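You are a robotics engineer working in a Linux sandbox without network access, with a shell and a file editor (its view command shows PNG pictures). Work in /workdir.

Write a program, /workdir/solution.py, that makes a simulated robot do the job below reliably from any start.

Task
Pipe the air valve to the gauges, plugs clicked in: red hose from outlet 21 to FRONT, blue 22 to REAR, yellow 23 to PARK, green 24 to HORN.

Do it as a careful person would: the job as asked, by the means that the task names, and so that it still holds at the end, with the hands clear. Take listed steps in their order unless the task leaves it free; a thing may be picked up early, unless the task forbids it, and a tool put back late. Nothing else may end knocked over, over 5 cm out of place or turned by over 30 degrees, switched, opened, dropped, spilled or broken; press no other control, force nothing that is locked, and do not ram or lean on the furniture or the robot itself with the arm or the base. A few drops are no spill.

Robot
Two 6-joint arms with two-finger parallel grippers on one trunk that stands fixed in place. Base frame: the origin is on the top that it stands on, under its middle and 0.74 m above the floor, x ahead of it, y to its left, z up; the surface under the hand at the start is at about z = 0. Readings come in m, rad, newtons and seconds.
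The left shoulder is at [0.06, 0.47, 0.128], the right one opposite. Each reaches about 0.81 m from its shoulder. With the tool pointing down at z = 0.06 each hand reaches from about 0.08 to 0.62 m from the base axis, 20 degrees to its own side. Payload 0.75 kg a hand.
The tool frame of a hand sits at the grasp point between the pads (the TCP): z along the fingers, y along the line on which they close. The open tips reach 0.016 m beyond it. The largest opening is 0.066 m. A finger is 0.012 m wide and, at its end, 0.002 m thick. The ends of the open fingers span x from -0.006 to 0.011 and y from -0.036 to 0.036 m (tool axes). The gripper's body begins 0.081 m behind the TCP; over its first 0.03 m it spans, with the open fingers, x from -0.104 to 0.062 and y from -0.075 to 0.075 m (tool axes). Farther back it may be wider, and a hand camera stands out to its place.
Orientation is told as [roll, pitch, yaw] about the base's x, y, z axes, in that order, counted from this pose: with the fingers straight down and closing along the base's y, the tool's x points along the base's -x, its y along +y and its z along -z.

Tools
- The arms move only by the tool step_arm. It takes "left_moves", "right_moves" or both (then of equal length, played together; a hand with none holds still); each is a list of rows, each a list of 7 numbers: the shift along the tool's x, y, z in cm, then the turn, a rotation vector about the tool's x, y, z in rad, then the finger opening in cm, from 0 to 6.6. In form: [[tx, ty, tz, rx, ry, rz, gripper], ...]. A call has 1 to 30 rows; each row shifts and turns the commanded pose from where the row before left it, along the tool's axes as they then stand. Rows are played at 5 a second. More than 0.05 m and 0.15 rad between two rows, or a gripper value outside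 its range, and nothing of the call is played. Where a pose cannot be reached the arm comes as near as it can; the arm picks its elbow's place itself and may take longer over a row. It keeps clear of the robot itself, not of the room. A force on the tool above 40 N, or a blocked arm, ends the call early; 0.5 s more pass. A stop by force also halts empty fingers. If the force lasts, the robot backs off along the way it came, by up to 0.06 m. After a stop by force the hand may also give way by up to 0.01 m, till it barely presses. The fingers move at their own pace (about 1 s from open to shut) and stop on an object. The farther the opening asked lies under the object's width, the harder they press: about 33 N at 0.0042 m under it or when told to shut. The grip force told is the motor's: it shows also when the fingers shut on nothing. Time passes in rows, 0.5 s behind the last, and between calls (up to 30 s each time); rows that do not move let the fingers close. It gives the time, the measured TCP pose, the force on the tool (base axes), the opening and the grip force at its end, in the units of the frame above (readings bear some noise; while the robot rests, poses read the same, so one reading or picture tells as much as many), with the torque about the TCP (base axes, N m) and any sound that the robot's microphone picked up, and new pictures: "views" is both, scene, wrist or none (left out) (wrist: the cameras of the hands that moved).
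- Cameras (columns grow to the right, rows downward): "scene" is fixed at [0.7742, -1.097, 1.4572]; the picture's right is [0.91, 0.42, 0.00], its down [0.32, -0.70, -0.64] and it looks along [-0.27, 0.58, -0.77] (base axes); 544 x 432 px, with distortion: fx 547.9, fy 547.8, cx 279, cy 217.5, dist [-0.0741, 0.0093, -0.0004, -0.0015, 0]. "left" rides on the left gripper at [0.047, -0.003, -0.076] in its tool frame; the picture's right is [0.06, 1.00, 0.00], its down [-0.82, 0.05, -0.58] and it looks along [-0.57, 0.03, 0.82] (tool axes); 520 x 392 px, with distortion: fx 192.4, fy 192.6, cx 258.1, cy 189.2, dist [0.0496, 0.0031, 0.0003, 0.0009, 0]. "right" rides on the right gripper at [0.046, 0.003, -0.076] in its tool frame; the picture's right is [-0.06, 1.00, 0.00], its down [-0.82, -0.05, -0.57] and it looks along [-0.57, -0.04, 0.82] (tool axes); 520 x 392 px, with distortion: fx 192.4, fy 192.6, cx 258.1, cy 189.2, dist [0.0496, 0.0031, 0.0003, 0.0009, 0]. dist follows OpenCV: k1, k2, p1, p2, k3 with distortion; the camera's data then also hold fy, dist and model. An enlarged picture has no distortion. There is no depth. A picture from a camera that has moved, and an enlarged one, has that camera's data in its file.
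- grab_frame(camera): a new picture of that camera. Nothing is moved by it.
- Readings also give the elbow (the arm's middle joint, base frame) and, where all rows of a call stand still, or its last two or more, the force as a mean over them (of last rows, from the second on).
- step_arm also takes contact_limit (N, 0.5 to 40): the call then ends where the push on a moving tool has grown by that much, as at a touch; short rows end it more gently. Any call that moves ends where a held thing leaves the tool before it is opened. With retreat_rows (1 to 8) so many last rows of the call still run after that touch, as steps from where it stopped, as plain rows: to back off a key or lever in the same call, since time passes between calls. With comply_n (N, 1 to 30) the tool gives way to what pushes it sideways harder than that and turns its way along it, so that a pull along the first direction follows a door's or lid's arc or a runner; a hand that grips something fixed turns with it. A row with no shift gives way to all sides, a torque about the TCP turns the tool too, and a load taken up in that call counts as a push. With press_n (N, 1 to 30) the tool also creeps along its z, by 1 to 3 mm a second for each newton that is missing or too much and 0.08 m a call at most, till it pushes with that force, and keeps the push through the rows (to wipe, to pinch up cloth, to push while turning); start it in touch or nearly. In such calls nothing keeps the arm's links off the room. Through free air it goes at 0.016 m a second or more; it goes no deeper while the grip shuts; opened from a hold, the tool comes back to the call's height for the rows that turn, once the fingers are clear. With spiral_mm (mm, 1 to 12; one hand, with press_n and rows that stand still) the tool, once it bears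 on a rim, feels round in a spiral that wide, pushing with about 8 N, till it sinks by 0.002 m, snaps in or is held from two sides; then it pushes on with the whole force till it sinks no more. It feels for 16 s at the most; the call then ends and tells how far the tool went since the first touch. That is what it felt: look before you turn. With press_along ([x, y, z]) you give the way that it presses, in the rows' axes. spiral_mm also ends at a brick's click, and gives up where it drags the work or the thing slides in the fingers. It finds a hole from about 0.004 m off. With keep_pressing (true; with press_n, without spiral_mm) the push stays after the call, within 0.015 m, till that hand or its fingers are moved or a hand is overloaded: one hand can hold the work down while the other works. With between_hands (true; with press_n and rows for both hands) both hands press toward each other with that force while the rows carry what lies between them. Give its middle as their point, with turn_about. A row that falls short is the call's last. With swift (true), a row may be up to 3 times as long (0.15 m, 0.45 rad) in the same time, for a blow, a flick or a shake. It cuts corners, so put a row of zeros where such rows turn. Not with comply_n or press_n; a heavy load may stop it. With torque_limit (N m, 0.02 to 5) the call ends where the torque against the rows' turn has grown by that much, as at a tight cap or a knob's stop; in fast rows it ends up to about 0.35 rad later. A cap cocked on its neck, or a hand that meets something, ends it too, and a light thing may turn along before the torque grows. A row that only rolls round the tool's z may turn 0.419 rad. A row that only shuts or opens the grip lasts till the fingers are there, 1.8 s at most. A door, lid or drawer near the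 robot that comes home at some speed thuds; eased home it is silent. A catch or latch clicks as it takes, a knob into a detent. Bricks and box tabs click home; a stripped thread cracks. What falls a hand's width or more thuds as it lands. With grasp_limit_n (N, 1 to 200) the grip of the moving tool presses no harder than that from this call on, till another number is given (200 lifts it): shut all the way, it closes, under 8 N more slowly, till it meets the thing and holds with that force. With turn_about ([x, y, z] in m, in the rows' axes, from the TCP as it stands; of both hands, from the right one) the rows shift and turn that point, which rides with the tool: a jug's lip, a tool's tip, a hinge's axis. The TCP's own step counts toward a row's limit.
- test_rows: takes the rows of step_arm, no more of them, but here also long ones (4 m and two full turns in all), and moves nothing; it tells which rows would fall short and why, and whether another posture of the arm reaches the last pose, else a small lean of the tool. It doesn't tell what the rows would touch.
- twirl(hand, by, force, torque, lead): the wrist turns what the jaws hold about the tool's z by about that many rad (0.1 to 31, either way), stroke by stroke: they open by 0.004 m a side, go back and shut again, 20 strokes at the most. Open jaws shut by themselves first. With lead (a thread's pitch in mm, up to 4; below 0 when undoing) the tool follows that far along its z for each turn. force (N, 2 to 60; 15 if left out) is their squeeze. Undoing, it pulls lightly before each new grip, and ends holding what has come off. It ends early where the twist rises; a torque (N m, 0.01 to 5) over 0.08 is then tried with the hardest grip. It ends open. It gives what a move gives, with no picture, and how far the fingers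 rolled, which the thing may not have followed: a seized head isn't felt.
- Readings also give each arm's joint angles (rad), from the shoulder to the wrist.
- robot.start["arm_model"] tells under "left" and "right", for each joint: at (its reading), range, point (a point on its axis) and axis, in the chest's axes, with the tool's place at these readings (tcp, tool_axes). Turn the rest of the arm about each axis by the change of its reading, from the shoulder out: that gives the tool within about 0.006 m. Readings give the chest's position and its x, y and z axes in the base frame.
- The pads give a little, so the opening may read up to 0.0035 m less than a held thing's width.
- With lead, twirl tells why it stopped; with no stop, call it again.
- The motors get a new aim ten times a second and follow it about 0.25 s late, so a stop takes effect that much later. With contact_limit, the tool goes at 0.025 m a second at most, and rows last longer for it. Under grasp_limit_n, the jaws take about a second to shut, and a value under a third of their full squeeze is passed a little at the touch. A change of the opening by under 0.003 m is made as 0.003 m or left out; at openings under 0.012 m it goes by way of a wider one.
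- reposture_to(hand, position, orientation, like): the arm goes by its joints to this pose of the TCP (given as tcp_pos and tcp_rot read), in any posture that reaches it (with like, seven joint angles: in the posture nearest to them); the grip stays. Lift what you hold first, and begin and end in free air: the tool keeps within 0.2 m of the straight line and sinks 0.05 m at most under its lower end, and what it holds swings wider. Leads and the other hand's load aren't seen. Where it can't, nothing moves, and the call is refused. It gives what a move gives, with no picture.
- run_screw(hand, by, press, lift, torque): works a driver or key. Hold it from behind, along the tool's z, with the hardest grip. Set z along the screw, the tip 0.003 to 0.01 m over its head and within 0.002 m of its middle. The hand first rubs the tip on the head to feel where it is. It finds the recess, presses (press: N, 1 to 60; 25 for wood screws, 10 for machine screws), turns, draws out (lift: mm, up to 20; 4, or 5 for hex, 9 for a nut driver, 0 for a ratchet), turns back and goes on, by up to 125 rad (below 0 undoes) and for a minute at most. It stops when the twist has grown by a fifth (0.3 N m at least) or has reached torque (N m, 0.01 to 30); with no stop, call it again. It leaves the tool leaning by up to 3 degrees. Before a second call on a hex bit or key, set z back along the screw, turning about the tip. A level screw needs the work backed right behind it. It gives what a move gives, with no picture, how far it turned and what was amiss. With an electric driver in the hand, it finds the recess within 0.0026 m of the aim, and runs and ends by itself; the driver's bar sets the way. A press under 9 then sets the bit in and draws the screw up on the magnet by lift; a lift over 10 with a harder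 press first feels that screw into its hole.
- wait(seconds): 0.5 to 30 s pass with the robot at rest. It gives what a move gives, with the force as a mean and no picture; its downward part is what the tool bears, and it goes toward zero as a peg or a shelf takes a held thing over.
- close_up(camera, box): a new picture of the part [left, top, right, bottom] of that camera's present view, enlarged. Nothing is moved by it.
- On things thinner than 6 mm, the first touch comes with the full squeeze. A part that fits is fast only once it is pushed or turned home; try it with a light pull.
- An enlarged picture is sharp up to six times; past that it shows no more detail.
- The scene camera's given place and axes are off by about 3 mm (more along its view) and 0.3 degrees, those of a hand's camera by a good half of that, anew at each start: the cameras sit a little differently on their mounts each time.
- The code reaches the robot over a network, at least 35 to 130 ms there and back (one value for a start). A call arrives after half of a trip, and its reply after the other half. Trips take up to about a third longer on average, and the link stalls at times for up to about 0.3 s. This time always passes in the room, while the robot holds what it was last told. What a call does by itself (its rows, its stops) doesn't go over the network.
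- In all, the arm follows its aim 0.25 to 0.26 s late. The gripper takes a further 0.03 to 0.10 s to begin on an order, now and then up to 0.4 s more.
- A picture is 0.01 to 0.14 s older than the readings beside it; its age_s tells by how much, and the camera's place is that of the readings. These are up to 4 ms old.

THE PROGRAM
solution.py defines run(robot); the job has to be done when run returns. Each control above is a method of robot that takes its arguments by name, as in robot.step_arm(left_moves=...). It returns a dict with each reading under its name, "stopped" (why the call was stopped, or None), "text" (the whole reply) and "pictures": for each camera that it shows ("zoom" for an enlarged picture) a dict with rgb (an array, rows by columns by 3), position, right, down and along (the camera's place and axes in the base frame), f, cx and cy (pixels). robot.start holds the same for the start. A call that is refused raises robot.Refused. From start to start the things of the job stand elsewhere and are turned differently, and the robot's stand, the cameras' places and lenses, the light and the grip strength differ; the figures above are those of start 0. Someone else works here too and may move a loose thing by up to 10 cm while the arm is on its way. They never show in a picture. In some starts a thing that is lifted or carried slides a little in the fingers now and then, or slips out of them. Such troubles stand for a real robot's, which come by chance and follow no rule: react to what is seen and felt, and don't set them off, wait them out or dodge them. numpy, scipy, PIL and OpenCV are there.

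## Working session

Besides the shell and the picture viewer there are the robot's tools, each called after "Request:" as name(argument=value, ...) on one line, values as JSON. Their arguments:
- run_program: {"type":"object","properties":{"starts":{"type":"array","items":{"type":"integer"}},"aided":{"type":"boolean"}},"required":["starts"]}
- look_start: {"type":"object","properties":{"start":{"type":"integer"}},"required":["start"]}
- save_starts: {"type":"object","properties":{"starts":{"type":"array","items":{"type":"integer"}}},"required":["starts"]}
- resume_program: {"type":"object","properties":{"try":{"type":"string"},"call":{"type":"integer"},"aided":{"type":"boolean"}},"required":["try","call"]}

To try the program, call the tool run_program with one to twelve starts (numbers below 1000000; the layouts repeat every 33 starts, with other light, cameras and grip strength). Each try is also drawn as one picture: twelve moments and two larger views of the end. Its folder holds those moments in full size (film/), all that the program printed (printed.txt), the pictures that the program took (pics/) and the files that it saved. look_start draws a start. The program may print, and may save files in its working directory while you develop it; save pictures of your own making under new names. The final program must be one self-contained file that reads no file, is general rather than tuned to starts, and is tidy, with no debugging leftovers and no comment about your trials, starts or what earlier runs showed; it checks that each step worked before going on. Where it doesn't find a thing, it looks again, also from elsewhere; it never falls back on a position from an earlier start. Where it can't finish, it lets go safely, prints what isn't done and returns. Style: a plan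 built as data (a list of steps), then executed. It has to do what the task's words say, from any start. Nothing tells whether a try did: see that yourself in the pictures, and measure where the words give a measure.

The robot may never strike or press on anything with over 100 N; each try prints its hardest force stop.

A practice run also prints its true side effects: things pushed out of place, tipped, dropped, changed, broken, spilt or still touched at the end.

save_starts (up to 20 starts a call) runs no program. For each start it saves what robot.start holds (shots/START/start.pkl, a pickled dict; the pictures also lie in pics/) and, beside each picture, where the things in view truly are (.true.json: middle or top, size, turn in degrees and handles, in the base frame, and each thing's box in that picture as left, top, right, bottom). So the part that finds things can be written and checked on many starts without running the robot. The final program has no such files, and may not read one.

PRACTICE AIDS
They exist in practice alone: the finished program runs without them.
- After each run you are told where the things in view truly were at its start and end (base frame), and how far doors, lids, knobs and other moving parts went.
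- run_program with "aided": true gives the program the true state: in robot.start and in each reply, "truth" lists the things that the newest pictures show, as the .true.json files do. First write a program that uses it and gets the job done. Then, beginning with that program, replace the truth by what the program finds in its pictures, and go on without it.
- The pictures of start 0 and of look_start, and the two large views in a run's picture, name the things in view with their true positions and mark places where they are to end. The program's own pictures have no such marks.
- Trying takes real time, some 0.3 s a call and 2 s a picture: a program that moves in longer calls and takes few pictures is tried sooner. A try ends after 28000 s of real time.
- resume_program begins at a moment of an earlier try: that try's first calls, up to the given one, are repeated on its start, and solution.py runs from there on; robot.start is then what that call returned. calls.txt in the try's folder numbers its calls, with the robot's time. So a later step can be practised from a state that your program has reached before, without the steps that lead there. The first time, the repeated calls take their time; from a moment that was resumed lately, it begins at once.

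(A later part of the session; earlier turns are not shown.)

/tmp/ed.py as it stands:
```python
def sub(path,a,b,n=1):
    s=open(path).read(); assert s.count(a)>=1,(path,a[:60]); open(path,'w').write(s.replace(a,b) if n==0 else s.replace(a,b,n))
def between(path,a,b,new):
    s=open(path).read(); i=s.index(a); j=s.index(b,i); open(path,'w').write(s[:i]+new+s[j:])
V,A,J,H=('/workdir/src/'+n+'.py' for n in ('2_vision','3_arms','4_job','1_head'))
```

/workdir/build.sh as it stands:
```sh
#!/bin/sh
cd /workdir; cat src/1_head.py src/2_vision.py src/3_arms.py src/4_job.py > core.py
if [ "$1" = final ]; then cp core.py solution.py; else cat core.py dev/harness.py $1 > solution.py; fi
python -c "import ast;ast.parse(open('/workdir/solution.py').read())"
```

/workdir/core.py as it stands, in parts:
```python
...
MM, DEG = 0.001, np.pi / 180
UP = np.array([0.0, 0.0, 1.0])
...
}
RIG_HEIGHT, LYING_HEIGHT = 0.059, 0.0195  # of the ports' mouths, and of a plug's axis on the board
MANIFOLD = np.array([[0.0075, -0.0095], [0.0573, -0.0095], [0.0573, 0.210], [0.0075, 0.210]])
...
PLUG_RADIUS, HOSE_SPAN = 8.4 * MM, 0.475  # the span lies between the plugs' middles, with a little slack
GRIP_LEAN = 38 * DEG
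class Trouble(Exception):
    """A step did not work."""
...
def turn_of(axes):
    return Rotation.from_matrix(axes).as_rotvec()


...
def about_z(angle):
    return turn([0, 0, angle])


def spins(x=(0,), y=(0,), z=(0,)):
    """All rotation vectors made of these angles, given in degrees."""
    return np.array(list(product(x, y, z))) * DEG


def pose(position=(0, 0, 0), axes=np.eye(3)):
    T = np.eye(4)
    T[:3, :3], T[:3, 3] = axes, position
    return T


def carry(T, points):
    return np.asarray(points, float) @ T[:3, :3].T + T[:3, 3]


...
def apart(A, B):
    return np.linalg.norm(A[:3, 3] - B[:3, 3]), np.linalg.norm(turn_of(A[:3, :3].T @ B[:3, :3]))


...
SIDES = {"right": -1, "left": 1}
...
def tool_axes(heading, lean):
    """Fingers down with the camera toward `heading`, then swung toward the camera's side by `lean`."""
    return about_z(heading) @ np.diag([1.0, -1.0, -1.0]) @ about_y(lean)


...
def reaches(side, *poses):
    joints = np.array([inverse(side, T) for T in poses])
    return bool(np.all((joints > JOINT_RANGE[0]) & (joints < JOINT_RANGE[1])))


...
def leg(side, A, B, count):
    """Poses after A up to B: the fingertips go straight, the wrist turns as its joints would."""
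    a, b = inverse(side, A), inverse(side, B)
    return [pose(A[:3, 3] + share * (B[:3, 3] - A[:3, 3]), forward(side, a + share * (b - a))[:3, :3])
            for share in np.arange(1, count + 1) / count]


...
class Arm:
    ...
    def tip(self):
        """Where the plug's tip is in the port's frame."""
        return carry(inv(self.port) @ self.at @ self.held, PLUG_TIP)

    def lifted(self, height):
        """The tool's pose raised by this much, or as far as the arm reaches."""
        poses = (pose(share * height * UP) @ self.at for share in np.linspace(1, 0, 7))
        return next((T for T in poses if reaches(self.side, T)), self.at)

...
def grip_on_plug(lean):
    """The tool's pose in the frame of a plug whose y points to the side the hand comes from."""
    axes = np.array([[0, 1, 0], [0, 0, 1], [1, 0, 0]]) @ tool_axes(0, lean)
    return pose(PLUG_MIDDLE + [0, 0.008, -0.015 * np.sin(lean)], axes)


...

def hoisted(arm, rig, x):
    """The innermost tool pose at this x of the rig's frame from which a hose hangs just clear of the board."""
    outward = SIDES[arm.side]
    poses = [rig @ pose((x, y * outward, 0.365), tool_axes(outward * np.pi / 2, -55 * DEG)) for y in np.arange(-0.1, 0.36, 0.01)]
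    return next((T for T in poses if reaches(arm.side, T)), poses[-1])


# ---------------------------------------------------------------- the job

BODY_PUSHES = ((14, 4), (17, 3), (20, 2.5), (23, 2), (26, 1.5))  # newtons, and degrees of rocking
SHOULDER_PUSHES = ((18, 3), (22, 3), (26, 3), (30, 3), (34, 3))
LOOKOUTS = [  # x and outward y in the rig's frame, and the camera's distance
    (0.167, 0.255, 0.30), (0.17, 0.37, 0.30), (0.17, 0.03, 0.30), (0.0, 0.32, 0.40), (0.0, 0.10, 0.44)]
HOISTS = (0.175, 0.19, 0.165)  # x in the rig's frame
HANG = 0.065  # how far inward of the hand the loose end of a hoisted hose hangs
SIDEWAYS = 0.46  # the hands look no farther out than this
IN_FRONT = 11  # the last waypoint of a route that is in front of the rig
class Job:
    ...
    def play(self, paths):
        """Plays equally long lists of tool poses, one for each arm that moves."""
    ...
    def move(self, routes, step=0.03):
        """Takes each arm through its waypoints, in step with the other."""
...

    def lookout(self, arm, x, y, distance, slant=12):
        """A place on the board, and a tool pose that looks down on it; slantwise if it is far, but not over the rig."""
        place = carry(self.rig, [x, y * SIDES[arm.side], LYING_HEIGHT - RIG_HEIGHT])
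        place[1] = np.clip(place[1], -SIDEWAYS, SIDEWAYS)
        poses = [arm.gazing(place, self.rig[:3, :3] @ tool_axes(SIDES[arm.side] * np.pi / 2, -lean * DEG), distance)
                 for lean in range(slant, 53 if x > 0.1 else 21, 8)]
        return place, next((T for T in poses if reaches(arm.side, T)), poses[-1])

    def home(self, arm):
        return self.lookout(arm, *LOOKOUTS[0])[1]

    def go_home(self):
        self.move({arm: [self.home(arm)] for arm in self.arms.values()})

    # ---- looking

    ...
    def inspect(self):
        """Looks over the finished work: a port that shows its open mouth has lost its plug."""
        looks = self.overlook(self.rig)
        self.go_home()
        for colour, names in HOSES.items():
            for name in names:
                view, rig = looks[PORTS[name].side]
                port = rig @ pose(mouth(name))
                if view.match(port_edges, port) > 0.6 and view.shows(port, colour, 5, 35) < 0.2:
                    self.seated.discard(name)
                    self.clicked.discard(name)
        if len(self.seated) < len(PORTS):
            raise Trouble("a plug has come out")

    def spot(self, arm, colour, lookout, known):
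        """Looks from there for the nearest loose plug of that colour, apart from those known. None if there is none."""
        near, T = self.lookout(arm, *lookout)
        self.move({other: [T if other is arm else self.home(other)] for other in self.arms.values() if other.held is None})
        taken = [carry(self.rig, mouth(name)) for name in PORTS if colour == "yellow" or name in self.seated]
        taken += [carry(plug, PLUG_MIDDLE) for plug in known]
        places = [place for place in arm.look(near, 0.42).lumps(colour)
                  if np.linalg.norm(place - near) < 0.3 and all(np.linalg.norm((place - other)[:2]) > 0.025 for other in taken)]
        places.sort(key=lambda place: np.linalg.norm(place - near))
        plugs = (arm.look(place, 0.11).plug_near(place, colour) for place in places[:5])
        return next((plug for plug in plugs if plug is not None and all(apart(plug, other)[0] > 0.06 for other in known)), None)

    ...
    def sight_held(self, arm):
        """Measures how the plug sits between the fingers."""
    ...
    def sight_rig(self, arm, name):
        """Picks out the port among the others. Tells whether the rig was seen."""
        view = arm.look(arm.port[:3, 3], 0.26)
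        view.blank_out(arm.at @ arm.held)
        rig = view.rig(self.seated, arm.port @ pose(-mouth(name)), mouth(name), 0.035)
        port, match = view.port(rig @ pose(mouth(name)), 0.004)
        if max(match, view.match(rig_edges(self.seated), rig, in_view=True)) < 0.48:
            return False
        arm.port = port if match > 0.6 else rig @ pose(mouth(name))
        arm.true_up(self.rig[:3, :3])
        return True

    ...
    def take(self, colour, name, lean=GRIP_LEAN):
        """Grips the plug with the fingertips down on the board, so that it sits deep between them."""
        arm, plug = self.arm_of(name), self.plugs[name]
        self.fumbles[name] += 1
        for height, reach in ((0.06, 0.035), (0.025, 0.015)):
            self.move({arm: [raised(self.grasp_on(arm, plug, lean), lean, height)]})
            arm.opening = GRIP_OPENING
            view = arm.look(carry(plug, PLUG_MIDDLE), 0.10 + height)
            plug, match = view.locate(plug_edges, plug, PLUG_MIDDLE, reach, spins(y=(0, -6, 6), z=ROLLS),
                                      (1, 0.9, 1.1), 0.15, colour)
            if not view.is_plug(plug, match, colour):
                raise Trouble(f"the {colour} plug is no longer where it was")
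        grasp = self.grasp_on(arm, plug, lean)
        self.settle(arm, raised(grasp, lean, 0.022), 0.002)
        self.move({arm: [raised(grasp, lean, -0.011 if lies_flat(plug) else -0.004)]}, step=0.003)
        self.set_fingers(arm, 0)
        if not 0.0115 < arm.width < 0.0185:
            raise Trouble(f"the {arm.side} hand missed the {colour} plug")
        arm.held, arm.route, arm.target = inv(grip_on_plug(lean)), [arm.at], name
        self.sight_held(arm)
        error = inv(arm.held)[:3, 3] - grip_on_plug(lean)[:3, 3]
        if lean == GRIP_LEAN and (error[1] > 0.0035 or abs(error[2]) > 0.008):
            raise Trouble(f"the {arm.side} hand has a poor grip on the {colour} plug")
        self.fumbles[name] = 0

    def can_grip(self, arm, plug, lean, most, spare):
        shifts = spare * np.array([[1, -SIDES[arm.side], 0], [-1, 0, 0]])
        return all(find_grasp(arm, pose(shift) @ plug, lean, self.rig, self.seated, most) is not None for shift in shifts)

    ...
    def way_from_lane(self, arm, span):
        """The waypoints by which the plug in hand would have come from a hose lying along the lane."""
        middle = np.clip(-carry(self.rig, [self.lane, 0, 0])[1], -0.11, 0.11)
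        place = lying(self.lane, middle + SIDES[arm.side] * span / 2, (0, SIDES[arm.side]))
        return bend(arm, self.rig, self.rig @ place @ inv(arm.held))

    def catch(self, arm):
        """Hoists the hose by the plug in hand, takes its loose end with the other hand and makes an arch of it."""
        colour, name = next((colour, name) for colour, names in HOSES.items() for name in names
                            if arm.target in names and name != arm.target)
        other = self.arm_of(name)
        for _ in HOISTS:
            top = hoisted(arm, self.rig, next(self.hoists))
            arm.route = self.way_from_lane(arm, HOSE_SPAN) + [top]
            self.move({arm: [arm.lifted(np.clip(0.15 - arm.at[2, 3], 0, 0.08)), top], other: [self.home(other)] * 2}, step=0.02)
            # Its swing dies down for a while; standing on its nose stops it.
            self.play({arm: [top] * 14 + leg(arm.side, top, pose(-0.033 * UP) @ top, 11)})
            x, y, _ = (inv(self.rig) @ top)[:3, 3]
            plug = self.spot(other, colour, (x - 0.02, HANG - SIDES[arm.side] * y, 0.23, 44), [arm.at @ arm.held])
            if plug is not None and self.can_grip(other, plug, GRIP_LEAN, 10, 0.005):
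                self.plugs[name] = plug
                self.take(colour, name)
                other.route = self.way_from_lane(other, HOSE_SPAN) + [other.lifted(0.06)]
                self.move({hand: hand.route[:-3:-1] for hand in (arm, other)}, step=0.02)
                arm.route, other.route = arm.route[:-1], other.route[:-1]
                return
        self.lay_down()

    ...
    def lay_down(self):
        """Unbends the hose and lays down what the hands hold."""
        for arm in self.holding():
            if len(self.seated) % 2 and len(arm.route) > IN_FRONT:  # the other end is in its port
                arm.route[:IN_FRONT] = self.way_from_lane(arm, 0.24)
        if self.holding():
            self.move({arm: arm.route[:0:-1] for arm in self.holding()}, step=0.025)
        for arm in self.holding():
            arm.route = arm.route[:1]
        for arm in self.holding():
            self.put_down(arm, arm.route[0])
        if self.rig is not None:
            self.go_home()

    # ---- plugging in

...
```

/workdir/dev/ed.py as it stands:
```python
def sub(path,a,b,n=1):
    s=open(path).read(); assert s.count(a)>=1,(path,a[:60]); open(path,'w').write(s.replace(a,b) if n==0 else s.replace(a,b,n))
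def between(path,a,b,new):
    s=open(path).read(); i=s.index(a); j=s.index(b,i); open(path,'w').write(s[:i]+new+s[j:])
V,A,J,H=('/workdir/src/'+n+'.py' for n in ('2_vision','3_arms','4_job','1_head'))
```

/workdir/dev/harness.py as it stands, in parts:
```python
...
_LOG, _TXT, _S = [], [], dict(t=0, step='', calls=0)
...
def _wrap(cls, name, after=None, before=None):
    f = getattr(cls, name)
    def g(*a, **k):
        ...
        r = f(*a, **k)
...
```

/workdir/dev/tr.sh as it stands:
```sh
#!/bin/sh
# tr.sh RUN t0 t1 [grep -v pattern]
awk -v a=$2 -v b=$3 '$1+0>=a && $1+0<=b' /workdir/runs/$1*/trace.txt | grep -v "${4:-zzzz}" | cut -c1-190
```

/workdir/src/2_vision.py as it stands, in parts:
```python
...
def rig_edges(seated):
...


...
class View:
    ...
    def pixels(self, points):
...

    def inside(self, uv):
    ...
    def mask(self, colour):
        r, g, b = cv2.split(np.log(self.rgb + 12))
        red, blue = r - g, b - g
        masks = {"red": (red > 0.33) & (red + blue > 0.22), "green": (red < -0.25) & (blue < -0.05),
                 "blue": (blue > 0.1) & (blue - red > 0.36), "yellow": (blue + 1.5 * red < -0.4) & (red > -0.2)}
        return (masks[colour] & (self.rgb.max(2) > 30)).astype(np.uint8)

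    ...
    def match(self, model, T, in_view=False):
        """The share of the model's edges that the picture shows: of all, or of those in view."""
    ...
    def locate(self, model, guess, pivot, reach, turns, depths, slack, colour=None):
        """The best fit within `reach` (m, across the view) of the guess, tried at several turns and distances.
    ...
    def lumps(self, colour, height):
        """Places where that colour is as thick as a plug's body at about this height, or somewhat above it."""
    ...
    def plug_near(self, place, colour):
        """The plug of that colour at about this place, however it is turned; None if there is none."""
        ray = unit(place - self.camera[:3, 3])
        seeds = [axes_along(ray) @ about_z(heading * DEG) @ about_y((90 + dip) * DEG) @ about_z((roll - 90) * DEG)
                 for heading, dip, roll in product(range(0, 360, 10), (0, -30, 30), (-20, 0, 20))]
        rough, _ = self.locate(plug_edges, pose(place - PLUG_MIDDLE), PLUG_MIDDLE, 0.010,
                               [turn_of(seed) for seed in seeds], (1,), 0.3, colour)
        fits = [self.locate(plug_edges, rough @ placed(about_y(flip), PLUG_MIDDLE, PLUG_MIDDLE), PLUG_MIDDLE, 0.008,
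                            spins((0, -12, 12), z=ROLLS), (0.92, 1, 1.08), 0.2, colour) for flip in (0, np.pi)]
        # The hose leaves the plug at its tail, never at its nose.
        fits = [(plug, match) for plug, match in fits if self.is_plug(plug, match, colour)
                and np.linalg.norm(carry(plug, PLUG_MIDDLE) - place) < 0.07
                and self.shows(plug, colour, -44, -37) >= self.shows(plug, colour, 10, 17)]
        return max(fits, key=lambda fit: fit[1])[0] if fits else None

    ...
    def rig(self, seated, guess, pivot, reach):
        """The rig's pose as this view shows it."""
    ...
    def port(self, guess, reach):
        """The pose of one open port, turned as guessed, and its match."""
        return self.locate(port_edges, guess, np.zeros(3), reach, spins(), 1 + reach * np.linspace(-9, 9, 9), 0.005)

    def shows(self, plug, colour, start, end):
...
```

```bash
cd /workdir && python - <<'E'
import glob,re,numpy as np
D=[];H=[]
for f in sorted(glob.glob('/workdir/runs/*/trace.txt')):
    if not re.search(r'/0(3\d|40)_',f): continue
    step=''
    for l in open(f):
        if 'STEP' in l: step=l.split()[2]
        m=re.search(r'sight ([A-Z]+|2\d) tip.*skew \[([^\]]*)\]',l)
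        if m: D.append((round(np.linalg.norm(np.array(m[2].split(),float)),1),f.split('/')[-2][4:],l.split()[0]))
        m=re.search(r'held \[.*?\] ([\d.-]+) off',l)
        if m and step=='enter': H.append(float(m[1]))
D.sort(reverse=True);print(len(D),D[:22]);print(len(H),np.sort(H)[:8],np.sort(H)[-8:])
E
dev/tr.sh 040_start27 160 215 "moved\|pic"
```

```text
44 [(np.float64(18.8), 'start7', '799'), (np.float64(13.2), 'start27', '152'), (np.float64(11.3), 'start7', '806'), (np.float64(8.8), 'start7', '369'), (np.float64(8.4), 'start7', '134'), (np.float64(6.8), 'start7', '516'), (np.float64(6.3), 'start27', '544'), (np.float64(6.3), 'start14', '1303'), (np.float64(6.1), 'start7', '1039'), (np.float64(5.7), 'start27', '194'), (np.float64(5.2), 'start14', '1468'), (np.float64(5.0), 'start14', '1566'), (np.float64(4.9), 'start7', '1014'), (np.float64(4.9), 'start24', '1031'), (np.float64(4.9), 'start14', '1129'), (np.float64(4.9), 'start14', '1118'), (np.float64(4.4), 'start24', '788'), (np.float64(4.4), 'start24', '576'), (np.float64(4.4), 'start24', '550'), (np.float64(4.3), 'start24', '288'), (np.float64(4.2), 'start19', '146'), (np.float64(4.0), 'start24', '1009')]
332 [41.  41.2 41.5 41.8 42.  42.8 43.6 44.4] [59.3 59.3 59.8 60.6 60.8 61.1 61.7 78.9]
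160   settled [ 0.2 -1.1  0.6] 0.2
160   held [16.5 -4.5 24.3] 47.7 off [-1.8 -1.3 -2.7] w 0.0133 TRUE z 0.086 tilt 7
160   sight 0.006 tip [3.6 3.3 6. ] axis [0.2 0. ] skew [12.  -5.5  1.1]
166   feel 5 0.008 tip [0.  0.4 3.2] F [ 0.  -1.2  6.5] w 0.0133 call 92
171   rock 8 4 tip [ 0.8 -4.2 -1.8] F [ 0.2 -3.6 10.3] w 0.0133 call 93
176   feel 5 0.01 tip [ 0.2 -1.8 -2. ] F [-0.1 -2.9  6.3] w 0.0133 call 94
181   rock 11 4 tip [-1.1 -3.4 -4.8] F [-0.5 -3.6 11.7] w 0.0136 call 95
187   feel 5 0.012 tip [ 2.5 -2.4 -4.7] F [ 1.1 -1.3  4.4] w 0.0136 call 96
191   rock 14 4 tip [-0.5 -0.4 -7.4] F [ 1.3  0.2 12.8] w 0.0136 call 97
191   held [13.1 -5.1 22.6] 41.0 off [-1.2 -3.2  0.1] w 0.0136 TRUE z 0.075 tilt 5
191 STEP enter FRONT call 99
191   held [19.6 -0.8 20.8] 51.7 off [-0.8 -3.9 -2.1] w 0.0151 TRUE z 0.138 tilt 5
194     in view 0.50
194   sight FRONT tip [14.9 56.2 57.5] axis [-2.5 -0.3] skew [-2.4 -1.3 -5. ]
198   sight 0.018 tip [-2.1  4.8 16.2] axis [-0.6  0.4] skew [-2.4 -1.3 -5. ]
209   settled [-1.4 -0.2 -0.5] 0.6
209   held [19.  -1.6 21.4] 50.1 off [-0.5 -3.8 -2.1] w 0.0151 TRUE z 0.088 tilt 3
209   sight 0.006 tip [-2.  -0.6  6.2] axis [-0.5  0. ] skew [-2.4 -1.3 -5. ]
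215   feel 5 0.008 tip [ 0.9  2.  -3.3] F [ 0.1 -1.   0.8] w 0.0151 call 112
```

```bash
cd /workdir/dev && python - <<'E'
from ed import *
sub(V,'(red > 0.33) & (red + blue > 0.22)','(red > 0.24) & (red + blue > 0.17)')
sub(V,"[turn_of(seed) for seed in seeds], (1,), 0.3, colour)","[turn_of(seed) for seed in seeds], (1, 0.88, 1.12), 0.3, colour)")
sub(V,'''        return self.locate(port_edges, guess, np.zeros(3), reach, spins(), 1 + reach * np.linspace(-9, 9, 9), 0.005)
''','''        port, match = self.locate(port_edges, guess, np.zeros(3), reach, spins(), 1 + reach * np.linspace(-9, 9, 9), 0.005)
        in_reach = apart(port, guess)[0] < 2 * reach + 0.008 and self.inside(self.pixels(port[:3, 3]))
        return port, match if in_reach else 0.0
''')
between(J,'def hoisted(','# ---------------------------------------------------------------- the job','''def hoisted(arm, rig, x):
    """The innermost tool pose from which a hose hangs just clear of the board at this x of the rig's frame, and its y."""
    outward = SIDES[arm.side]
    heading = outward * 125 * DEG
    for y in outward * np.arange(-0.2, 0.2, 0.01):
        top = rig @ pose([x, y, 0.365] + about_z(heading) @ [HANG, 0, 0], tool_axes(heading, -55 * DEG))
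        if reaches(arm.side, top):
            break
    return top, y


''')
sub(J,'''HOISTS = (0.175, 0.19, 0.165)  # x in the rig's frame
HANG = 0.065  # how far inward of the hand the loose end of a hoisted hose hangs
''','''HOISTS = (0.165, 0.18, 0.155)  # x in the rig's frame
HANG = 0.065  # how far ahead of the fingers the loose end of a hoisted hose hangs
''')
sub(J,'''    def lookout(self, arm, x, y, distance, slant=12):
        """A place on the board, and a tool pose that looks down on it; slantwise if it is far, but not over the rig."""
        place = carry(self.rig, [x, y * SIDES[arm.side], LYING_HEIGHT - RIG_HEIGHT])''','''    def lookout(self, arm, x, y, distance, slant=12, height=LYING_HEIGHT):
        """A place on the board, and a tool pose that looks down on it; slantwise if it is far, but not over the rig."""
        place = carry(self.rig, [x, y * SIDES[arm.side], height - RIG_HEIGHT])''')
sub(J,'''        self.move({arm: [self.home(arm)] for arm in self.arms.values()})

    # ---- looking''','''        """Takes the empty hands out of the way."""
        empty = [arm for arm in self.arms.values() if arm.held is None]
        if empty and self.rig is not None:
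            self.move({arm: [self.home(arm)] for arm in empty})

    # ---- looking''')
sub(J,".lumps(colour)\n",".lumps(colour, near[2])\n")
sub(J,'''        if max(match, view.match(rig_edges(self.seated), rig, in_view=True)) < 0.48:
            return False''','''        if max(match, view.match(rig_edges(self.seated), rig, in_view=True)) < 0.48 or apart(rig, self.rig)[1] > 12 * DEG:
            return False''')
between(J,'''        for _ in HOISTS:
            top =''','''            if plug is not None and self.can_grip(other''','''        for _ in HOISTS:
            x = next(self.hoists)
            top, y = hoisted(arm, self.rig, x)
            arm.route = self.way_from_lane(arm, HOSE_SPAN) + [top]
            self.move({arm: [arm.lifted(np.clip(0.15 - arm.at[2, 3], 0, 0.08)), top], other: [self.home(other)] * 2}, step=0.02)
            # When its swing has died down, the loose plug is stood on its nose and leaned away from the other hand.
            down = pose(-0.028 * UP) @ top
            drawn = pose(-0.014 * UP + 0.06 * SIDES[arm.side] * self.rig[:3, 1]) @ down
            self.play({arm: [top] * 25 + leg(arm.side, top, down, 9) + leg(arm.side, down, drawn, 8) + [drawn] * 8})
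            plug = self.spot(other, colour, (x, y * SIDES[other.side], 0.23, 44, STANDING_HEIGHT), [arm.at @ arm.held])
''')
sub(J,'''        """Unbends the hose and lays down what the hands hold."""
''','''        """Unbends the hose and lays down what the hands hold."""
        self.go_home()
''')
sub(J,'''        if self.rig is not None:
            self.go_home()

    # ---- plugging in''','''        self.go_home()

    # ---- plugging in''')
sub(J,'''        self.sight_held(arm)
        arm.heading = heading_at''','''        self.sight_held(arm)
        if (grip_on_plug(GRIP_LEAN) @ arm.held)[2, 2] < np.cos(18 * DEG):
            raise Trouble(f"the plug has turned in the {arm.side} hand")
        arm.heading = heading_at''')
sub(H,'''RIG_HEIGHT, LYING_HEIGHT = 0.059, 0.0195  # of the ports' mouths, and of a plug's axis on the board''','''RIG_HEIGHT = 0.059  # of the ports' mouths
LYING_HEIGHT, STANDING_HEIGHT = 0.0195, 0.036  # of a plug's middle on the board''')
E
cd /workdir && ./build.sh dev/inj.py && cat dev/c12.py
```

```text
# plug_near / is_plug on logged close looks: old accepted fits vs new
from h1 import *
from showlog import load
import glob,os
rng=np.random.default_rng(0);n=0;bad=[];nose=[];tt=0
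for p in sorted(glob.glob('/workdir/runs/03[16]_*')):
    run=os.path.basename(p);L=load(run+'/')
    for i,l in enumerate(L):
        w=l['tag'].split()
        if not w or w[0] not in('find','take') or not l['fits']: continue
        colour=w[1];f=max(l['fits'],key=lambda f:f[2]);v=View(l['pic'])
        if f[2]>0.45 and v.shows(f[1],colour,-23,-11)>0.5:
            nose.append(v.shows(f[1],colour,3,12))
            if not v.is_plug(f[1],f[2],colour): bad.append((run[2:],i,w[0],round(f[2],2),round(float(nose[-1]),2)))
            elif w[0]=='find' and len(l['fits'])==3 and rng.random()<0.25:
                t=time.time();P=v.plug_near(carry(l['fits'][0][4],PLUG_MIDDLE),colour);tt+=time.time()-t;n+=1
                if P is None or np.linalg.norm(P[:3,3]-f[1][:3,3])>0.008 or P[:3,2]@f[1][:3,2]<0.98: print(run,i,colour,None if P is None else (P[:3,2],f[1][:3,2],(P[:3,3]-f[1][:3,3])*1000,round(v.match(plug_edges,P),2),round(f[2],2)))
print(len(nose),np.percentile(nose,[50,90,95,99]),bad,n,tt/n)
```

```bash
cd /workdir && cat >> dev/inj.py <<'E'
_SEED = 1
def _cap(job, *a):
    if _S['t'] > 1500: raise RuntimeError('time cap')
_wrap(Job, 'move', before=_cap)
E
./build.sh dev/inj.py && cd dev && timeout 500 python c12.py
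```

```text
(no output)
```

Request:
run_program(starts=[19,27,10,4], aided=true)

```text
start 19: the program ran to its end; ended at 40 s after 20 calls; force stops 0; side effects: none; picture: runs/041_start19/film.png
truly, at the start (base frame, m): red air hose middle [0.433, -0.003, 0.016]; red hose plug middle [0.432, -0.257, 0.019], turned -90.0 degrees; red hose plug middle [0.435, 0.25, 0.019], turned -89.0 degrees; blue air hose middle [0.513, -0.004, 0.016]; blue hose plug middle [0.512, -0.257, 0.019], turned -89.0 degrees; blue hose plug middle [0.515, 0.25, 0.019], turned -89.0 degrees; yellow air hose middle [0.392, -0.067, 0.016]; yellow hose plug middle [0.392, -0.321, 0.019], turned -90.0 degrees; yellow hose plug middle [0.394, 0.186, 0.019], turned -89.0 degrees; green air hose middle [0.472, -0.068, 0.016]; green hose plug middle [0.472, -0.321, 0.019], turned -90.0 degrees; green hose plug middle [0.474, 0.186, 0.019], turned -89.0 degrees; air valve test rig middle [0.287, -0.035, 0.058], turned 90.0 degrees; air valve job board middle [0.375, -0.035, 0.006], turned 90.0 degrees
truly, at the end (base frame, m): red air hose middle [0.433, -0.003, 0.016]; red hose plug middle [0.432, -0.257, 0.019], turned -90.0 degrees; red hose plug middle [0.435, 0.25, 0.019], turned -89.0 degrees; blue air hose middle [0.513, -0.004, 0.016]; blue hose plug middle [0.512, -0.257, 0.019], turned -89.0 degrees; blue hose plug middle [0.515, 0.25, 0.019], turned -89.0 degrees; yellow air hose middle [0.392, -0.067, 0.016]; yellow hose plug middle [0.392, -0.321, 0.019], turned -90.0 degrees; yellow hose plug middle [0.394, 0.186, 0.019], turned -89.0 degrees; green air hose middle [0.472, -0.068, 0.016]; green hose plug middle [0.472, -0.321, 0.019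], turned -90.0 degrees; green hose plug middle [0.474, 0.186, 0.019], turned -89.0 degrees; air valve job board middle [0.375, -0.035, 0.006], turned 90.0 degrees; air valve test rig middle [0.287, -0.035, 0.058], turned 90.0 degrees
EXC TypeError("_cap() got an unexpected keyword argument 'step'")
seated 0 real 57

start 27: the program ran to its end; ended at 48 s after 22 calls; force stops 0; side effects: none; picture: runs/041_start27/film.png
truly, at the start (base frame, m): red air hose middle [0.419, 0.119, 0.016]; red hose plug middle [0.438, -0.134, 0.019], turned -85.0 degrees; red hose plug middle [0.402, 0.372, 0.019], turned -84.0 degrees; blue air hose middle [0.499, 0.125, 0.016]; blue hose plug middle [0.518, -0.128, 0.019], turned -85.0 degrees; blue hose plug middle [0.481, 0.378, 0.019], turned -85.0 degrees; yellow air hose middle [0.384, 0.053, 0.016]; yellow hose plug middle [0.402, -0.2, 0.019], turned -85.0 degrees; yellow hose plug middle [0.366, 0.305, 0.019], turned -84.0 degrees; green air hose middle [0.463, 0.058, 0.016]; green hose plug middle [0.482, -0.195, 0.019], turned -85.0 degrees; green hose plug middle [0.446, 0.311, 0.019], turned -84.0 degrees; air valve test rig middle [0.276, 0.077, 0.058], turned 94.0 degrees; air valve job board middle [0.364, 0.083, 0.006], turned 94.0 degrees
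truly, at the end (base frame, m): red air hose middle [0.419, 0.119, 0.016]; red hose plug middle [0.438, -0.134, 0.019], turned -85.0 degrees; red hose plug middle [0.402, 0.372, 0.019], turned -84.0 degrees; blue air hose middle [0.499, 0.125, 0.016]; blue hose plug middle [0.518, -0.128, 0.019], turned -85.0 degrees; blue hose plug middle [0.481, 0.378, 0.019], turned -85.0 degrees; yellow air hose middle [0.384, 0.053, 0.016]; yellow hose plug middle [0.402, -0.2, 0.019], turned -85.0 degrees; yellow hose plug middle [0.366, 0.305, 0.019], turned -84.0 degrees; green air hose middle [0.463, 0.058, 0.016]; green hose plug middle [0.482, -0.195, 0.019], turned -85.0 degrees; green hose plug middle [0.446, 0.311, 0.019], turned -84.0 degrees; air valve job board middle [0.364, 0.083, 0.006], turned 94.0 degrees; air valve test rig middle [0.276, 0.077, 0.058], turned 94.0 degrees
EXC TypeError("_cap() got an unexpected keyword argument 'step'")
seated 0 real 67

start 10: the program ran to its end; ended at 57 s after 27 calls; force stops 0; side effects: none; picture: runs/041_start10/film.png
truly, at the start (base frame, m): red air hose middle [0.382, 0.184, 0.016]; red hose plug middle [0.379, -0.07, 0.019], turned -90.0 degrees; red hose plug middle [0.387, 0.437, 0.019], turned -89.0 degrees; blue air hose middle [0.462, 0.182, 0.016]; blue hose plug middle [0.459, -0.071, 0.019], turned -90.0 degrees; blue hose plug middle [0.467, 0.436, 0.019], turned -89.0 degrees; yellow air hose middle [0.341, 0.12, 0.016]; yellow hose plug middle [0.338, -0.133, 0.019], turned -90.0 degrees; yellow hose plug middle [0.346, 0.374, 0.019], turned -89.0 degrees; green air hose middle [0.421, 0.119, 0.016]; green hose plug middle [0.418, -0.134, 0.019], turned -90.0 degrees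; green hose plug middle [0.426, 0.372, 0.019], turned -89.0 degrees; air valve test rig middle [0.237, 0.154, 0.058], turned 89.0 degrees; air valve job board middle [0.325, 0.153, 0.006], turned 89.0 degrees
truly, at the end (base frame, m): red air hose middle [0.382, 0.184, 0.016]; red hose plug middle [0.379, -0.07, 0.019], turned -90.0 degrees; red hose plug middle [0.387, 0.437, 0.019], turned -89.0 degrees; blue air hose middle [0.462, 0.182, 0.016]; blue hose plug middle [0.459, -0.071, 0.019], turned -90.0 degrees; blue hose plug middle [0.467, 0.436, 0.019], turned -89.0 degrees; yellow air hose middle [0.341, 0.12, 0.016]; yellow hose plug middle [0.338, -0.133, 0.019], turned -90.0 degrees; yellow hose plug middle [0.346, 0.374, 0.019], turned -89.0 degrees; green air hose middle [0.421, 0.119, 0.016]; green hose plug middle [0.418, -0.134, 0.019], turned -90.0 degrees; green hose plug middle [0.426, 0.372, 0.019], turned -89.0 degrees; air valve job board middle [0.325, 0.153, 0.006], turned 89.0 degrees; air valve test rig middle [0.237, 0.154, 0.058], turned 89.0 degrees
EXC TypeError("_cap() got an unexpected keyword argument 'step'")
seated 0 real 80

start 4: the program ran to its end; ended at 42 s after 20 calls; force stops 0; side effects: none; picture: runs/041_start4/film.png
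truly, at the start (base frame, m): red air hose middle [0.4, -0.037, 0.016]; red hose plug middle [0.429, -0.289, 0.019], turned -83.0 degrees; red hose plug middle [0.372, 0.215, 0.019], turned -82.0 degrees; blue air hose middle [0.479, -0.028, 0.016]; blue hose plug middle [0.508, -0.28, 0.019], turned -82.0 degrees; blue hose plug middle [0.451, 0.224, 0.019], turned -82.0 degrees; yellow air hose middle [0.367, -0.105, 0.016]; yellow hose plug middle [0.396, -0.357, 0.019], turned -83.0 degrees; yellow hose plug middle [0.339, 0.147, 0.019], turned -82.0 degrees; green air hose middle [0.447, -0.096, 0.016]; green hose plug middle [0.476, -0.348, 0.019], turned -83.0 degrees; green hose plug middle [0.419, 0.156, 0.019], turned -82.0 degrees; air valve test rig middle [0.259, -0.085, 0.058], turned 96.0 degrees; air valve job board middle [0.346, -0.075, 0.006], turned 96.0 degrees
truly, at the end (base frame, m): red air hose middle [0.4, -0.037, 0.016]; red hose plug middle [0.429, -0.289, 0.019], turned -83.0 degrees; red hose plug middle [0.372, 0.215, 0.019], turned -82.0 degrees; blue air hose middle [0.479, -0.028, 0.016]; blue hose plug middle [0.508, -0.28, 0.019], turned -82.0 degrees; blue hose plug middle [0.451, 0.224, 0.019], turned -82.0 degrees; yellow air hose middle [0.367, -0.105, 0.016]; yellow hose plug middle [0.396, -0.357, 0.019], turned -83.0 degrees; yellow hose plug middle [0.339, 0.147, 0.019], turned -82.0 degrees; green air hose middle [0.447, -0.096, 0.016]; green hose plug middle [0.476, -0.348, 0.019], turned -83.0 degrees; green hose plug middle [0.419, 0.156, 0.019], turned -82.0 degrees; air valve job board middle [0.346, -0.075, 0.006], turned 96.0 degrees; air valve test rig middle [0.259, -0.085, 0.058], turned 96.0 degrees
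EXC TypeError("_cap() got an unexpected keyword argument 'step'")
seated 0 real 63
```

```bash
cd /workdir && sed -i 's/def _cap(job, \*a):/def _cap(job, *a, **k):/' dev/inj.py && ./build.sh dev/inj.py
```

```text
(no output)
```

Request:
run_program(starts=[19,27,10,4], aided=true)

```text
start 19: the program ran to its end; ended at 1507 s after 600 calls; force stops 0; side effects: air yellow hose b is still touched; picture: runs/042_start19/film.png
truly, at the start (base frame, m): red air hose middle [0.433, -0.003, 0.016]; red hose plug middle [0.432, -0.257, 0.019], turned -90.0 degrees; red hose plug middle [0.435, 0.25, 0.019], turned -89.0 degrees; blue air hose middle [0.513, -0.004, 0.016]; blue hose plug middle [0.512, -0.257, 0.019], turned -89.0 degrees; blue hose plug middle [0.515, 0.25, 0.019], turned -89.0 degrees; yellow air hose middle [0.392, -0.067, 0.016]; yellow hose plug middle [0.392, -0.321, 0.019], turned -90.0 degrees; yellow hose plug middle [0.394, 0.186, 0.019], turned -89.0 degrees; green air hose middle [0.472, -0.068, 0.016]; green hose plug middle [0.472, -0.321, 0.019], turned -90.0 degrees; green hose plug middle [0.474, 0.186, 0.019], turned -89.0 degrees; air valve test rig middle [0.287, -0.035, 0.058], turned 90.0 degrees; air valve job board middle [0.375, -0.035, 0.006], turned 90.0 degrees
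truly, at the end (base frame, m): red air hose middle [0.26, -0.08, 0.104]; red hose plug middle [0.317, -0.186, 0.07], turned 67.0 degrees; red hose plug middle [0.309, 0.039, 0.07], turned 56.0 degrees; blue air hose middle [0.299, 0.014, 0.186]; blue hose plug middle [0.317, -0.126, 0.07], turned 59.0 degrees; blue hose plug middle [0.31, 0.149, 0.07], turned 67.0 degrees; yellow air hose middle [0.323, -0.027, 0.26]; yellow hose plug middle [0.353, -0.087, 0.034], turned 1.0 degrees; yellow hose plug middle [0.402, 0.027, 0.359], turned 33.0 degrees; green air hose middle [0.487, -0.07, 0.016]; green hose plug middle [0.472, -0.322, 0.019], turned -99.0 degrees; green hose plug middle [0.475, 0.183, 0.019], turned -84.0 degrees; air valve test rig middle [0.286, -0.036, 0.058], turned 89.0 degrees; air valve job board middle [0.375, -0.035, 0.006], turned 90.0 degrees
inject right: 99s [enter 21] the plug slipped out of the right hand
bend 3 20 inject left: 349s [take blue REAR] the plug slipped out of the left hand
bring 20 22 inject right: 636s [bring ] the plug slipped out of the right hand
1057s [take yellow PARK] the left hand has a poor grip on the yellow plug
EXC RuntimeError('time cap')
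seated 4 real 2788

start 27: the program ran to its end; ended at 1507 s after 601 calls; force stops 0; side effects: air blue hose b is still touched; picture: runs/042_start27/film.png
truly, at the start (base frame, m): red air hose middle [0.419, 0.119, 0.016]; red hose plug middle [0.438, -0.134, 0.019], turned -85.0 degrees; red hose plug middle [0.402, 0.372, 0.019], turned -84.0 degrees; blue air hose middle [0.499, 0.125, 0.016]; blue hose plug middle [0.518, -0.128, 0.019], turned -85.0 degrees; blue hose plug middle [0.481, 0.378, 0.019], turned -85.0 degrees; yellow air hose middle [0.384, 0.053, 0.016]; yellow hose plug middle [0.402, -0.2, 0.019], turned -85.0 degrees; yellow hose plug middle [0.366, 0.305, 0.019], turned -84.0 degrees; green air hose middle [0.463, 0.058, 0.016]; green hose plug middle [0.482, -0.195, 0.019], turned -85.0 degrees; green hose plug middle [0.446, 0.311, 0.019], turned -84.0 degrees; air valve test rig middle [0.276, 0.077, 0.058], turned 94.0 degrees; air valve job board middle [0.364, 0.083, 0.006], turned 94.0 degrees
truly, at the end (base frame, m): red air hose middle [0.298, 0.127, 0.195]; red hose plug middle [0.319, 0.017, 0.07], turned 127.0 degrees; red hose plug middle [0.285, 0.239, 0.07], turned 73.0 degrees; blue air hose middle [0.492, 0.013, 0.257]; blue hose plug middle [0.489, -0.04, 0.03], turned -164.0 degrees; blue hose plug middle [0.422, 0.09, 0.364], turned 48.0 degrees; yellow air hose middle [0.467, 0.083, 0.016]; yellow hose plug middle [0.495, -0.166, 0.019], turned -92.0 degrees; yellow hose plug middle [0.375, 0.314, 0.019], turned -58.0 degrees; green air hose middle [0.475, 0.143, 0.016]; green hose plug middle [0.508, -0.107, 0.019], turned -89.0 degrees; green hose plug middle [0.401, 0.384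, 0.019], turned -58.0 degrees; air valve job board middle [0.359, 0.171, 0.006], turned 96.0 degrees; air valve test rig middle [0.271, 0.162, 0.058], turned 96.0 degrees
inject right: bend 11 20 inject left: 359s [take blue REAR] the plug slipped out of the left hand
786s [take blue REAR] the left hand missed the blue plug
1103s [take blue 22] the right hand has a poor grip on the blue plug
1297s [enter 22] port 22 is not seen
EXC RuntimeError('time cap')
seated 2 real 2536

start 10: the program ran to its end; ended at 1523 s after 546 calls; force stops 0; side effects: none; picture: runs/042_start10/film.png
truly, at the start (base frame, m): red air hose middle [0.382, 0.184, 0.016]; red hose plug middle [0.379, -0.07, 0.019], turned -90.0 degrees; red hose plug middle [0.387, 0.437, 0.019], turned -89.0 degrees; blue air hose middle [0.462, 0.182, 0.016]; blue hose plug middle [0.459, -0.071, 0.019], turned -90.0 degrees; blue hose plug middle [0.467, 0.436, 0.019], turned -89.0 degrees; yellow air hose middle [0.341, 0.12, 0.016]; yellow hose plug middle [0.338, -0.133, 0.019], turned -90.0 degrees; yellow hose plug middle [0.346, 0.374, 0.019], turned -89.0 degrees; green air hose middle [0.421, 0.119, 0.016]; green hose plug middle [0.418, -0.134, 0.019], turned -90.0 degrees; green hose plug middle [0.426, 0.372, 0.019], turned -89.0 degrees; air valve test rig middle [0.237, 0.154, 0.058], turned 89.0 degrees; air valve job board middle [0.325, 0.153, 0.006], turned 89.0 degrees
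truly, at the end (base frame, m): red air hose middle [0.225, 0.087, 0.103]; red hose plug middle [0.266, 0.003, 0.07], turned 126.0 degrees; red hose plug middle [0.26, 0.228, 0.07], turned 70.0 degrees; blue air hose middle [0.245, 0.005, 0.067]; blue hose plug middle [0.358, -0.188, 0.021], turned -180.0 degrees; blue hose plug middle [0.231, 0.212, 0.042], turned -20.0 degrees; yellow air hose middle [0.341, 0.129, 0.016]; yellow hose plug middle [0.323, -0.124, 0.019], turned -97.0 degrees; yellow hose plug middle [0.346, 0.382, 0.019], turned -93.0 degrees; green air hose middle [0.42, 0.12, 0.016]; green hose plug middle [0.402, -0.133, 0.019], turned -97.0 degrees; green hose plug middle [0.426, 0.373, 0.019], turned -91.0 degrees; air valve job board middle [0.325, 0.152, 0.006], turned 89.0 degrees; air valve test rig middle [0.237, 0.154, 0.058], turned 89.0 degrees
bring 13 20 inject right: 122s [bring ] the plug slipped out of the right hand
inject left: 409s [enter 22] the plug slipped out of the left hand
1001s [catch right] the plug slipped out of the right hand
1087s [catch right] the plug slipped out of the right hand
EXC RuntimeError('time cap')
seated 2 real 2512

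start 4: the program ran to its end; ended at 1474 s after 637 calls; force stops 0; side effects: air rig was pushed out of place; picture: runs/042_start4/film.png
truly, at the start (base frame, m): red air hose middle [0.4, -0.037, 0.016]; red hose plug middle [0.429, -0.289, 0.019], turned -83.0 degrees; red hose plug middle [0.372, 0.215, 0.019], turned -82.0 degrees; blue air hose middle [0.479, -0.028, 0.016]; blue hose plug middle [0.508, -0.28, 0.019], turned -82.0 degrees; blue hose plug middle [0.451, 0.224, 0.019], turned -82.0 degrees; yellow air hose middle [0.367, -0.105, 0.016]; yellow hose plug middle [0.396, -0.357, 0.019], turned -83.0 degrees; yellow hose plug middle [0.339, 0.147, 0.019], turned -82.0 degrees; green air hose middle [0.447, -0.096, 0.016]; green hose plug middle [0.476, -0.348, 0.019], turned -83.0 degrees; green hose plug middle [0.419, 0.156, 0.019], turned -82.0 degrees; air valve test rig middle [0.259, -0.085, 0.058], turned 96.0 degrees; air valve job board middle [0.346, -0.075, 0.006], turned 96.0 degrees
truly, at the end (base frame, m): red air hose middle [0.532, -0.169, 0.084]; red hose plug middle [0.424, -0.183, 0.029], turned 47.0 degrees; red hose plug middle [0.452, -0.093, 0.071], turned 74.0 degrees; blue air hose middle [0.439, 0.014, 0.043]; blue hose plug middle [0.469, -0.227, 0.031], turned -36.0 degrees; blue hose plug middle [0.464, 0.243, 0.021], turned 125.0 degrees; yellow air hose middle [0.488, -0.161, 0.014]; yellow hose plug middle [0.415, -0.403, 0.019], turned -108.0 degrees; yellow hose plug middle [0.548, 0.086, 0.007], turned -100.0 degrees; green air hose middle [0.512, -0.09, 0.01]; green hose plug middle [0.509, -0.343, 0.019], turned -93.0 degrees; green hose plug middle [0.499, 0.163, 0.007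], turned -84.0 degrees; air valve test rig middle [0.406, -0.156, 0.058], turned 71.0 degrees; air valve job board middle [0.346, -0.076, 0.006], turned 96.0 degrees; folded red t-shirt middle [0.226, -0.743, 0.029], turned 91.0 degrees
inject left: bring 23 32 inject right: 239s [bring ] the plug slipped out of the right hand
368s [take blue 22] a move was stopped: stopped in row 19 (right hand): the arm was blocked; the commanded pose is now the measured one
385s [lay_down ] a move was stopped: stopped in row 8 (right hand): the arm was blocked; the commanded pose is now the measured one
391s [lay_down ] a move was stopped: stopped in row 4 (right hand): the arm was blocked; the commanded pose is now the measured one
428s [take blue 22] the right hand missed the blue plug
553s [take blue 22] the right hand missed the blue plug
701s [bring ] a move was stopped: stopped in row 17 (right hand): the arm was blocked (hand on something outside); the commanded pose is now the measured one
756s [take blue 22] the right hand has a poor grip on the blue plug
844s [enter 22] port 22 is not seen
1002s [take blue REAR 0.2617993877991494] a move was stopped: stopped in row 21 (left hand): the arm was blocked; the commanded pose is now the measured one
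1125s [take blue REAR 0.0] a move was stopped: stopped in row 19 (left hand): the arm was blocked; the commanded pose is now the measured one
1262s [take blue 22 0.2617993877991494] the blue plug is no longer where it was
Not done: the blue hose is not clicked into 22.
Not done: the blue hose is not clicked into REAR.
Not done: the yellow hose is not clicked into 23.
Not done: the yellow hose is not clicked into PARK.
Not done: the green hose is not clicked into 24.
Not done: the green hose is not clicked into HORN.
seated 2 real 2804
```

```bash
cd /workdir; cat dev/st.sh; dev/st.sh 042_start27 0 1510 | cut -c1-150 | head -120
```

```text
#!/bin/sh
# st.sh RUN t0 t1 : steps, found plugs, troubles only
awk -v a=$2 -v b=$3 '$1+0>=a && $1+0<=b' /workdir/runs/$1/trace.txt | grep "STEP \(take\|shift\|catch\|bring\)\|found\|TROUBLE\|thud" | sed -E "s/array//g; s/[()]//g; s/([0-9]{2})\.[0-9]?/\1/g; s/ +/ /g; s/(\.[0-9]{2})[0-9]+/\1/g; s/ call [0-9]+//" | cut -c1-150
30 found {'21': [ 147, -246, -40], [-0., -1., 0.], 'FRONT': [159, 299, -37], [0.1, 1. , 0.1]}
30 STEP take red 21 0.26
48 STEP shift right
72 found {'21': [ 152, -271, -39], [-0., -1., 0.], 'FRONT': [158, 275, -37], [0.1, 1. , 0.1]}
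72 STEP take red 21
84 STEP take red FRONT
107 STEP bring
267 found {'22': [ 226, -247, -38], [-0., -1., 0.], 'REAR': [238, 292, -34], [0.1, 1. , 0. ]}
267 STEP take blue 22 0.26
290 STEP shift right
322 found {'22': [ 224, -358 , -40], [ 0., -1., 0.], 'REAR': [226, 185, -38], [0.1, 1. , 0. ]}
322 STEP take blue 22
338 STEP take blue REAR
359 TROUBLE the plug slipped out of the left hand
363 STEP catch right
550 found {'22': [ 147 , -340, -40 ], [-0.6, -0.7, -0.2], 'REAR': [ 96, 186, -40], [0., 1., 0.]}
550 STEP take blue REAR 0.26
565 STEP shift left
591 found {'22': [ 133, -260, -37], [-1. , -0.3, 0. ], 'REAR': [154, 242, -38], [0., 1., 0.]}
591 STEP take blue 22 0.26
604 STEP shift right
633 found {'22': [ 141, -294, -37 ], [-0.6, -0.8, 0. ], 'REAR': [112, 216, -39], [0.3, 1. , 0. ]}
633 STEP take blue 22 0.26
656 STEP shift right
682 found {'22': [ 114, -318, -36], [-0.7, -0.7, 0. ], 'REAR': [ 96, 206 , -40 ], [0.1, 1. , 0. ]}
682 STEP take blue 22 0.26
695 STEP shift right
729 found {'22': [ 113, -342, -39], [-0.6, -0.8, 0. ], 'REAR': [ 94, 189, -40], [0.1, 1. , 0. ]}
729 STEP take blue 22
742 STEP catch right
762 STEP take blue REAR
786 TROUBLE the left hand missed the blue plug
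791 STEP catch right
930 found {'22': [ 147, -353, -40], [-0.5, -0.9, 0. ], 'REAR': [101, -3. , -46], [ 0.9, 0.4, -0.2]}
930 STEP take blue 22
953 STEP catch right
1083 found {'22': [ 141, -438, -45], [-0.8, -0.6, -0.1], 'REAR': [ 85, 41, -50], [-0.1, 1. , 0. ]}
1083 STEP take blue 22
1103 TROUBLE the right hand has a poor grip on the blue plug
1150 found {'22': [ 139, -438, -45], [-0.8, -0.6, -0.2], 'REAR': [103, 45, -50 ], [0., 1., 0.]}
1150 STEP take blue REAR 0.26
1164 STEP shift left
1241 found {'22': [ 156, -423, -48 ], [-0.5, -0.8, -0. ], 'REAR': [161, 93, -45], [-0., 1., 0.]}
1241 STEP take blue 22
1254 STEP take blue REAR
1278 STEP bring
1297 TROUBLE port 22 is not seen
1464 found {'REAR': [123, -2.1, -47], [-0.1, 1. , -0.1]}
1464 STEP take blue REAR
1482 STEP catch left
```

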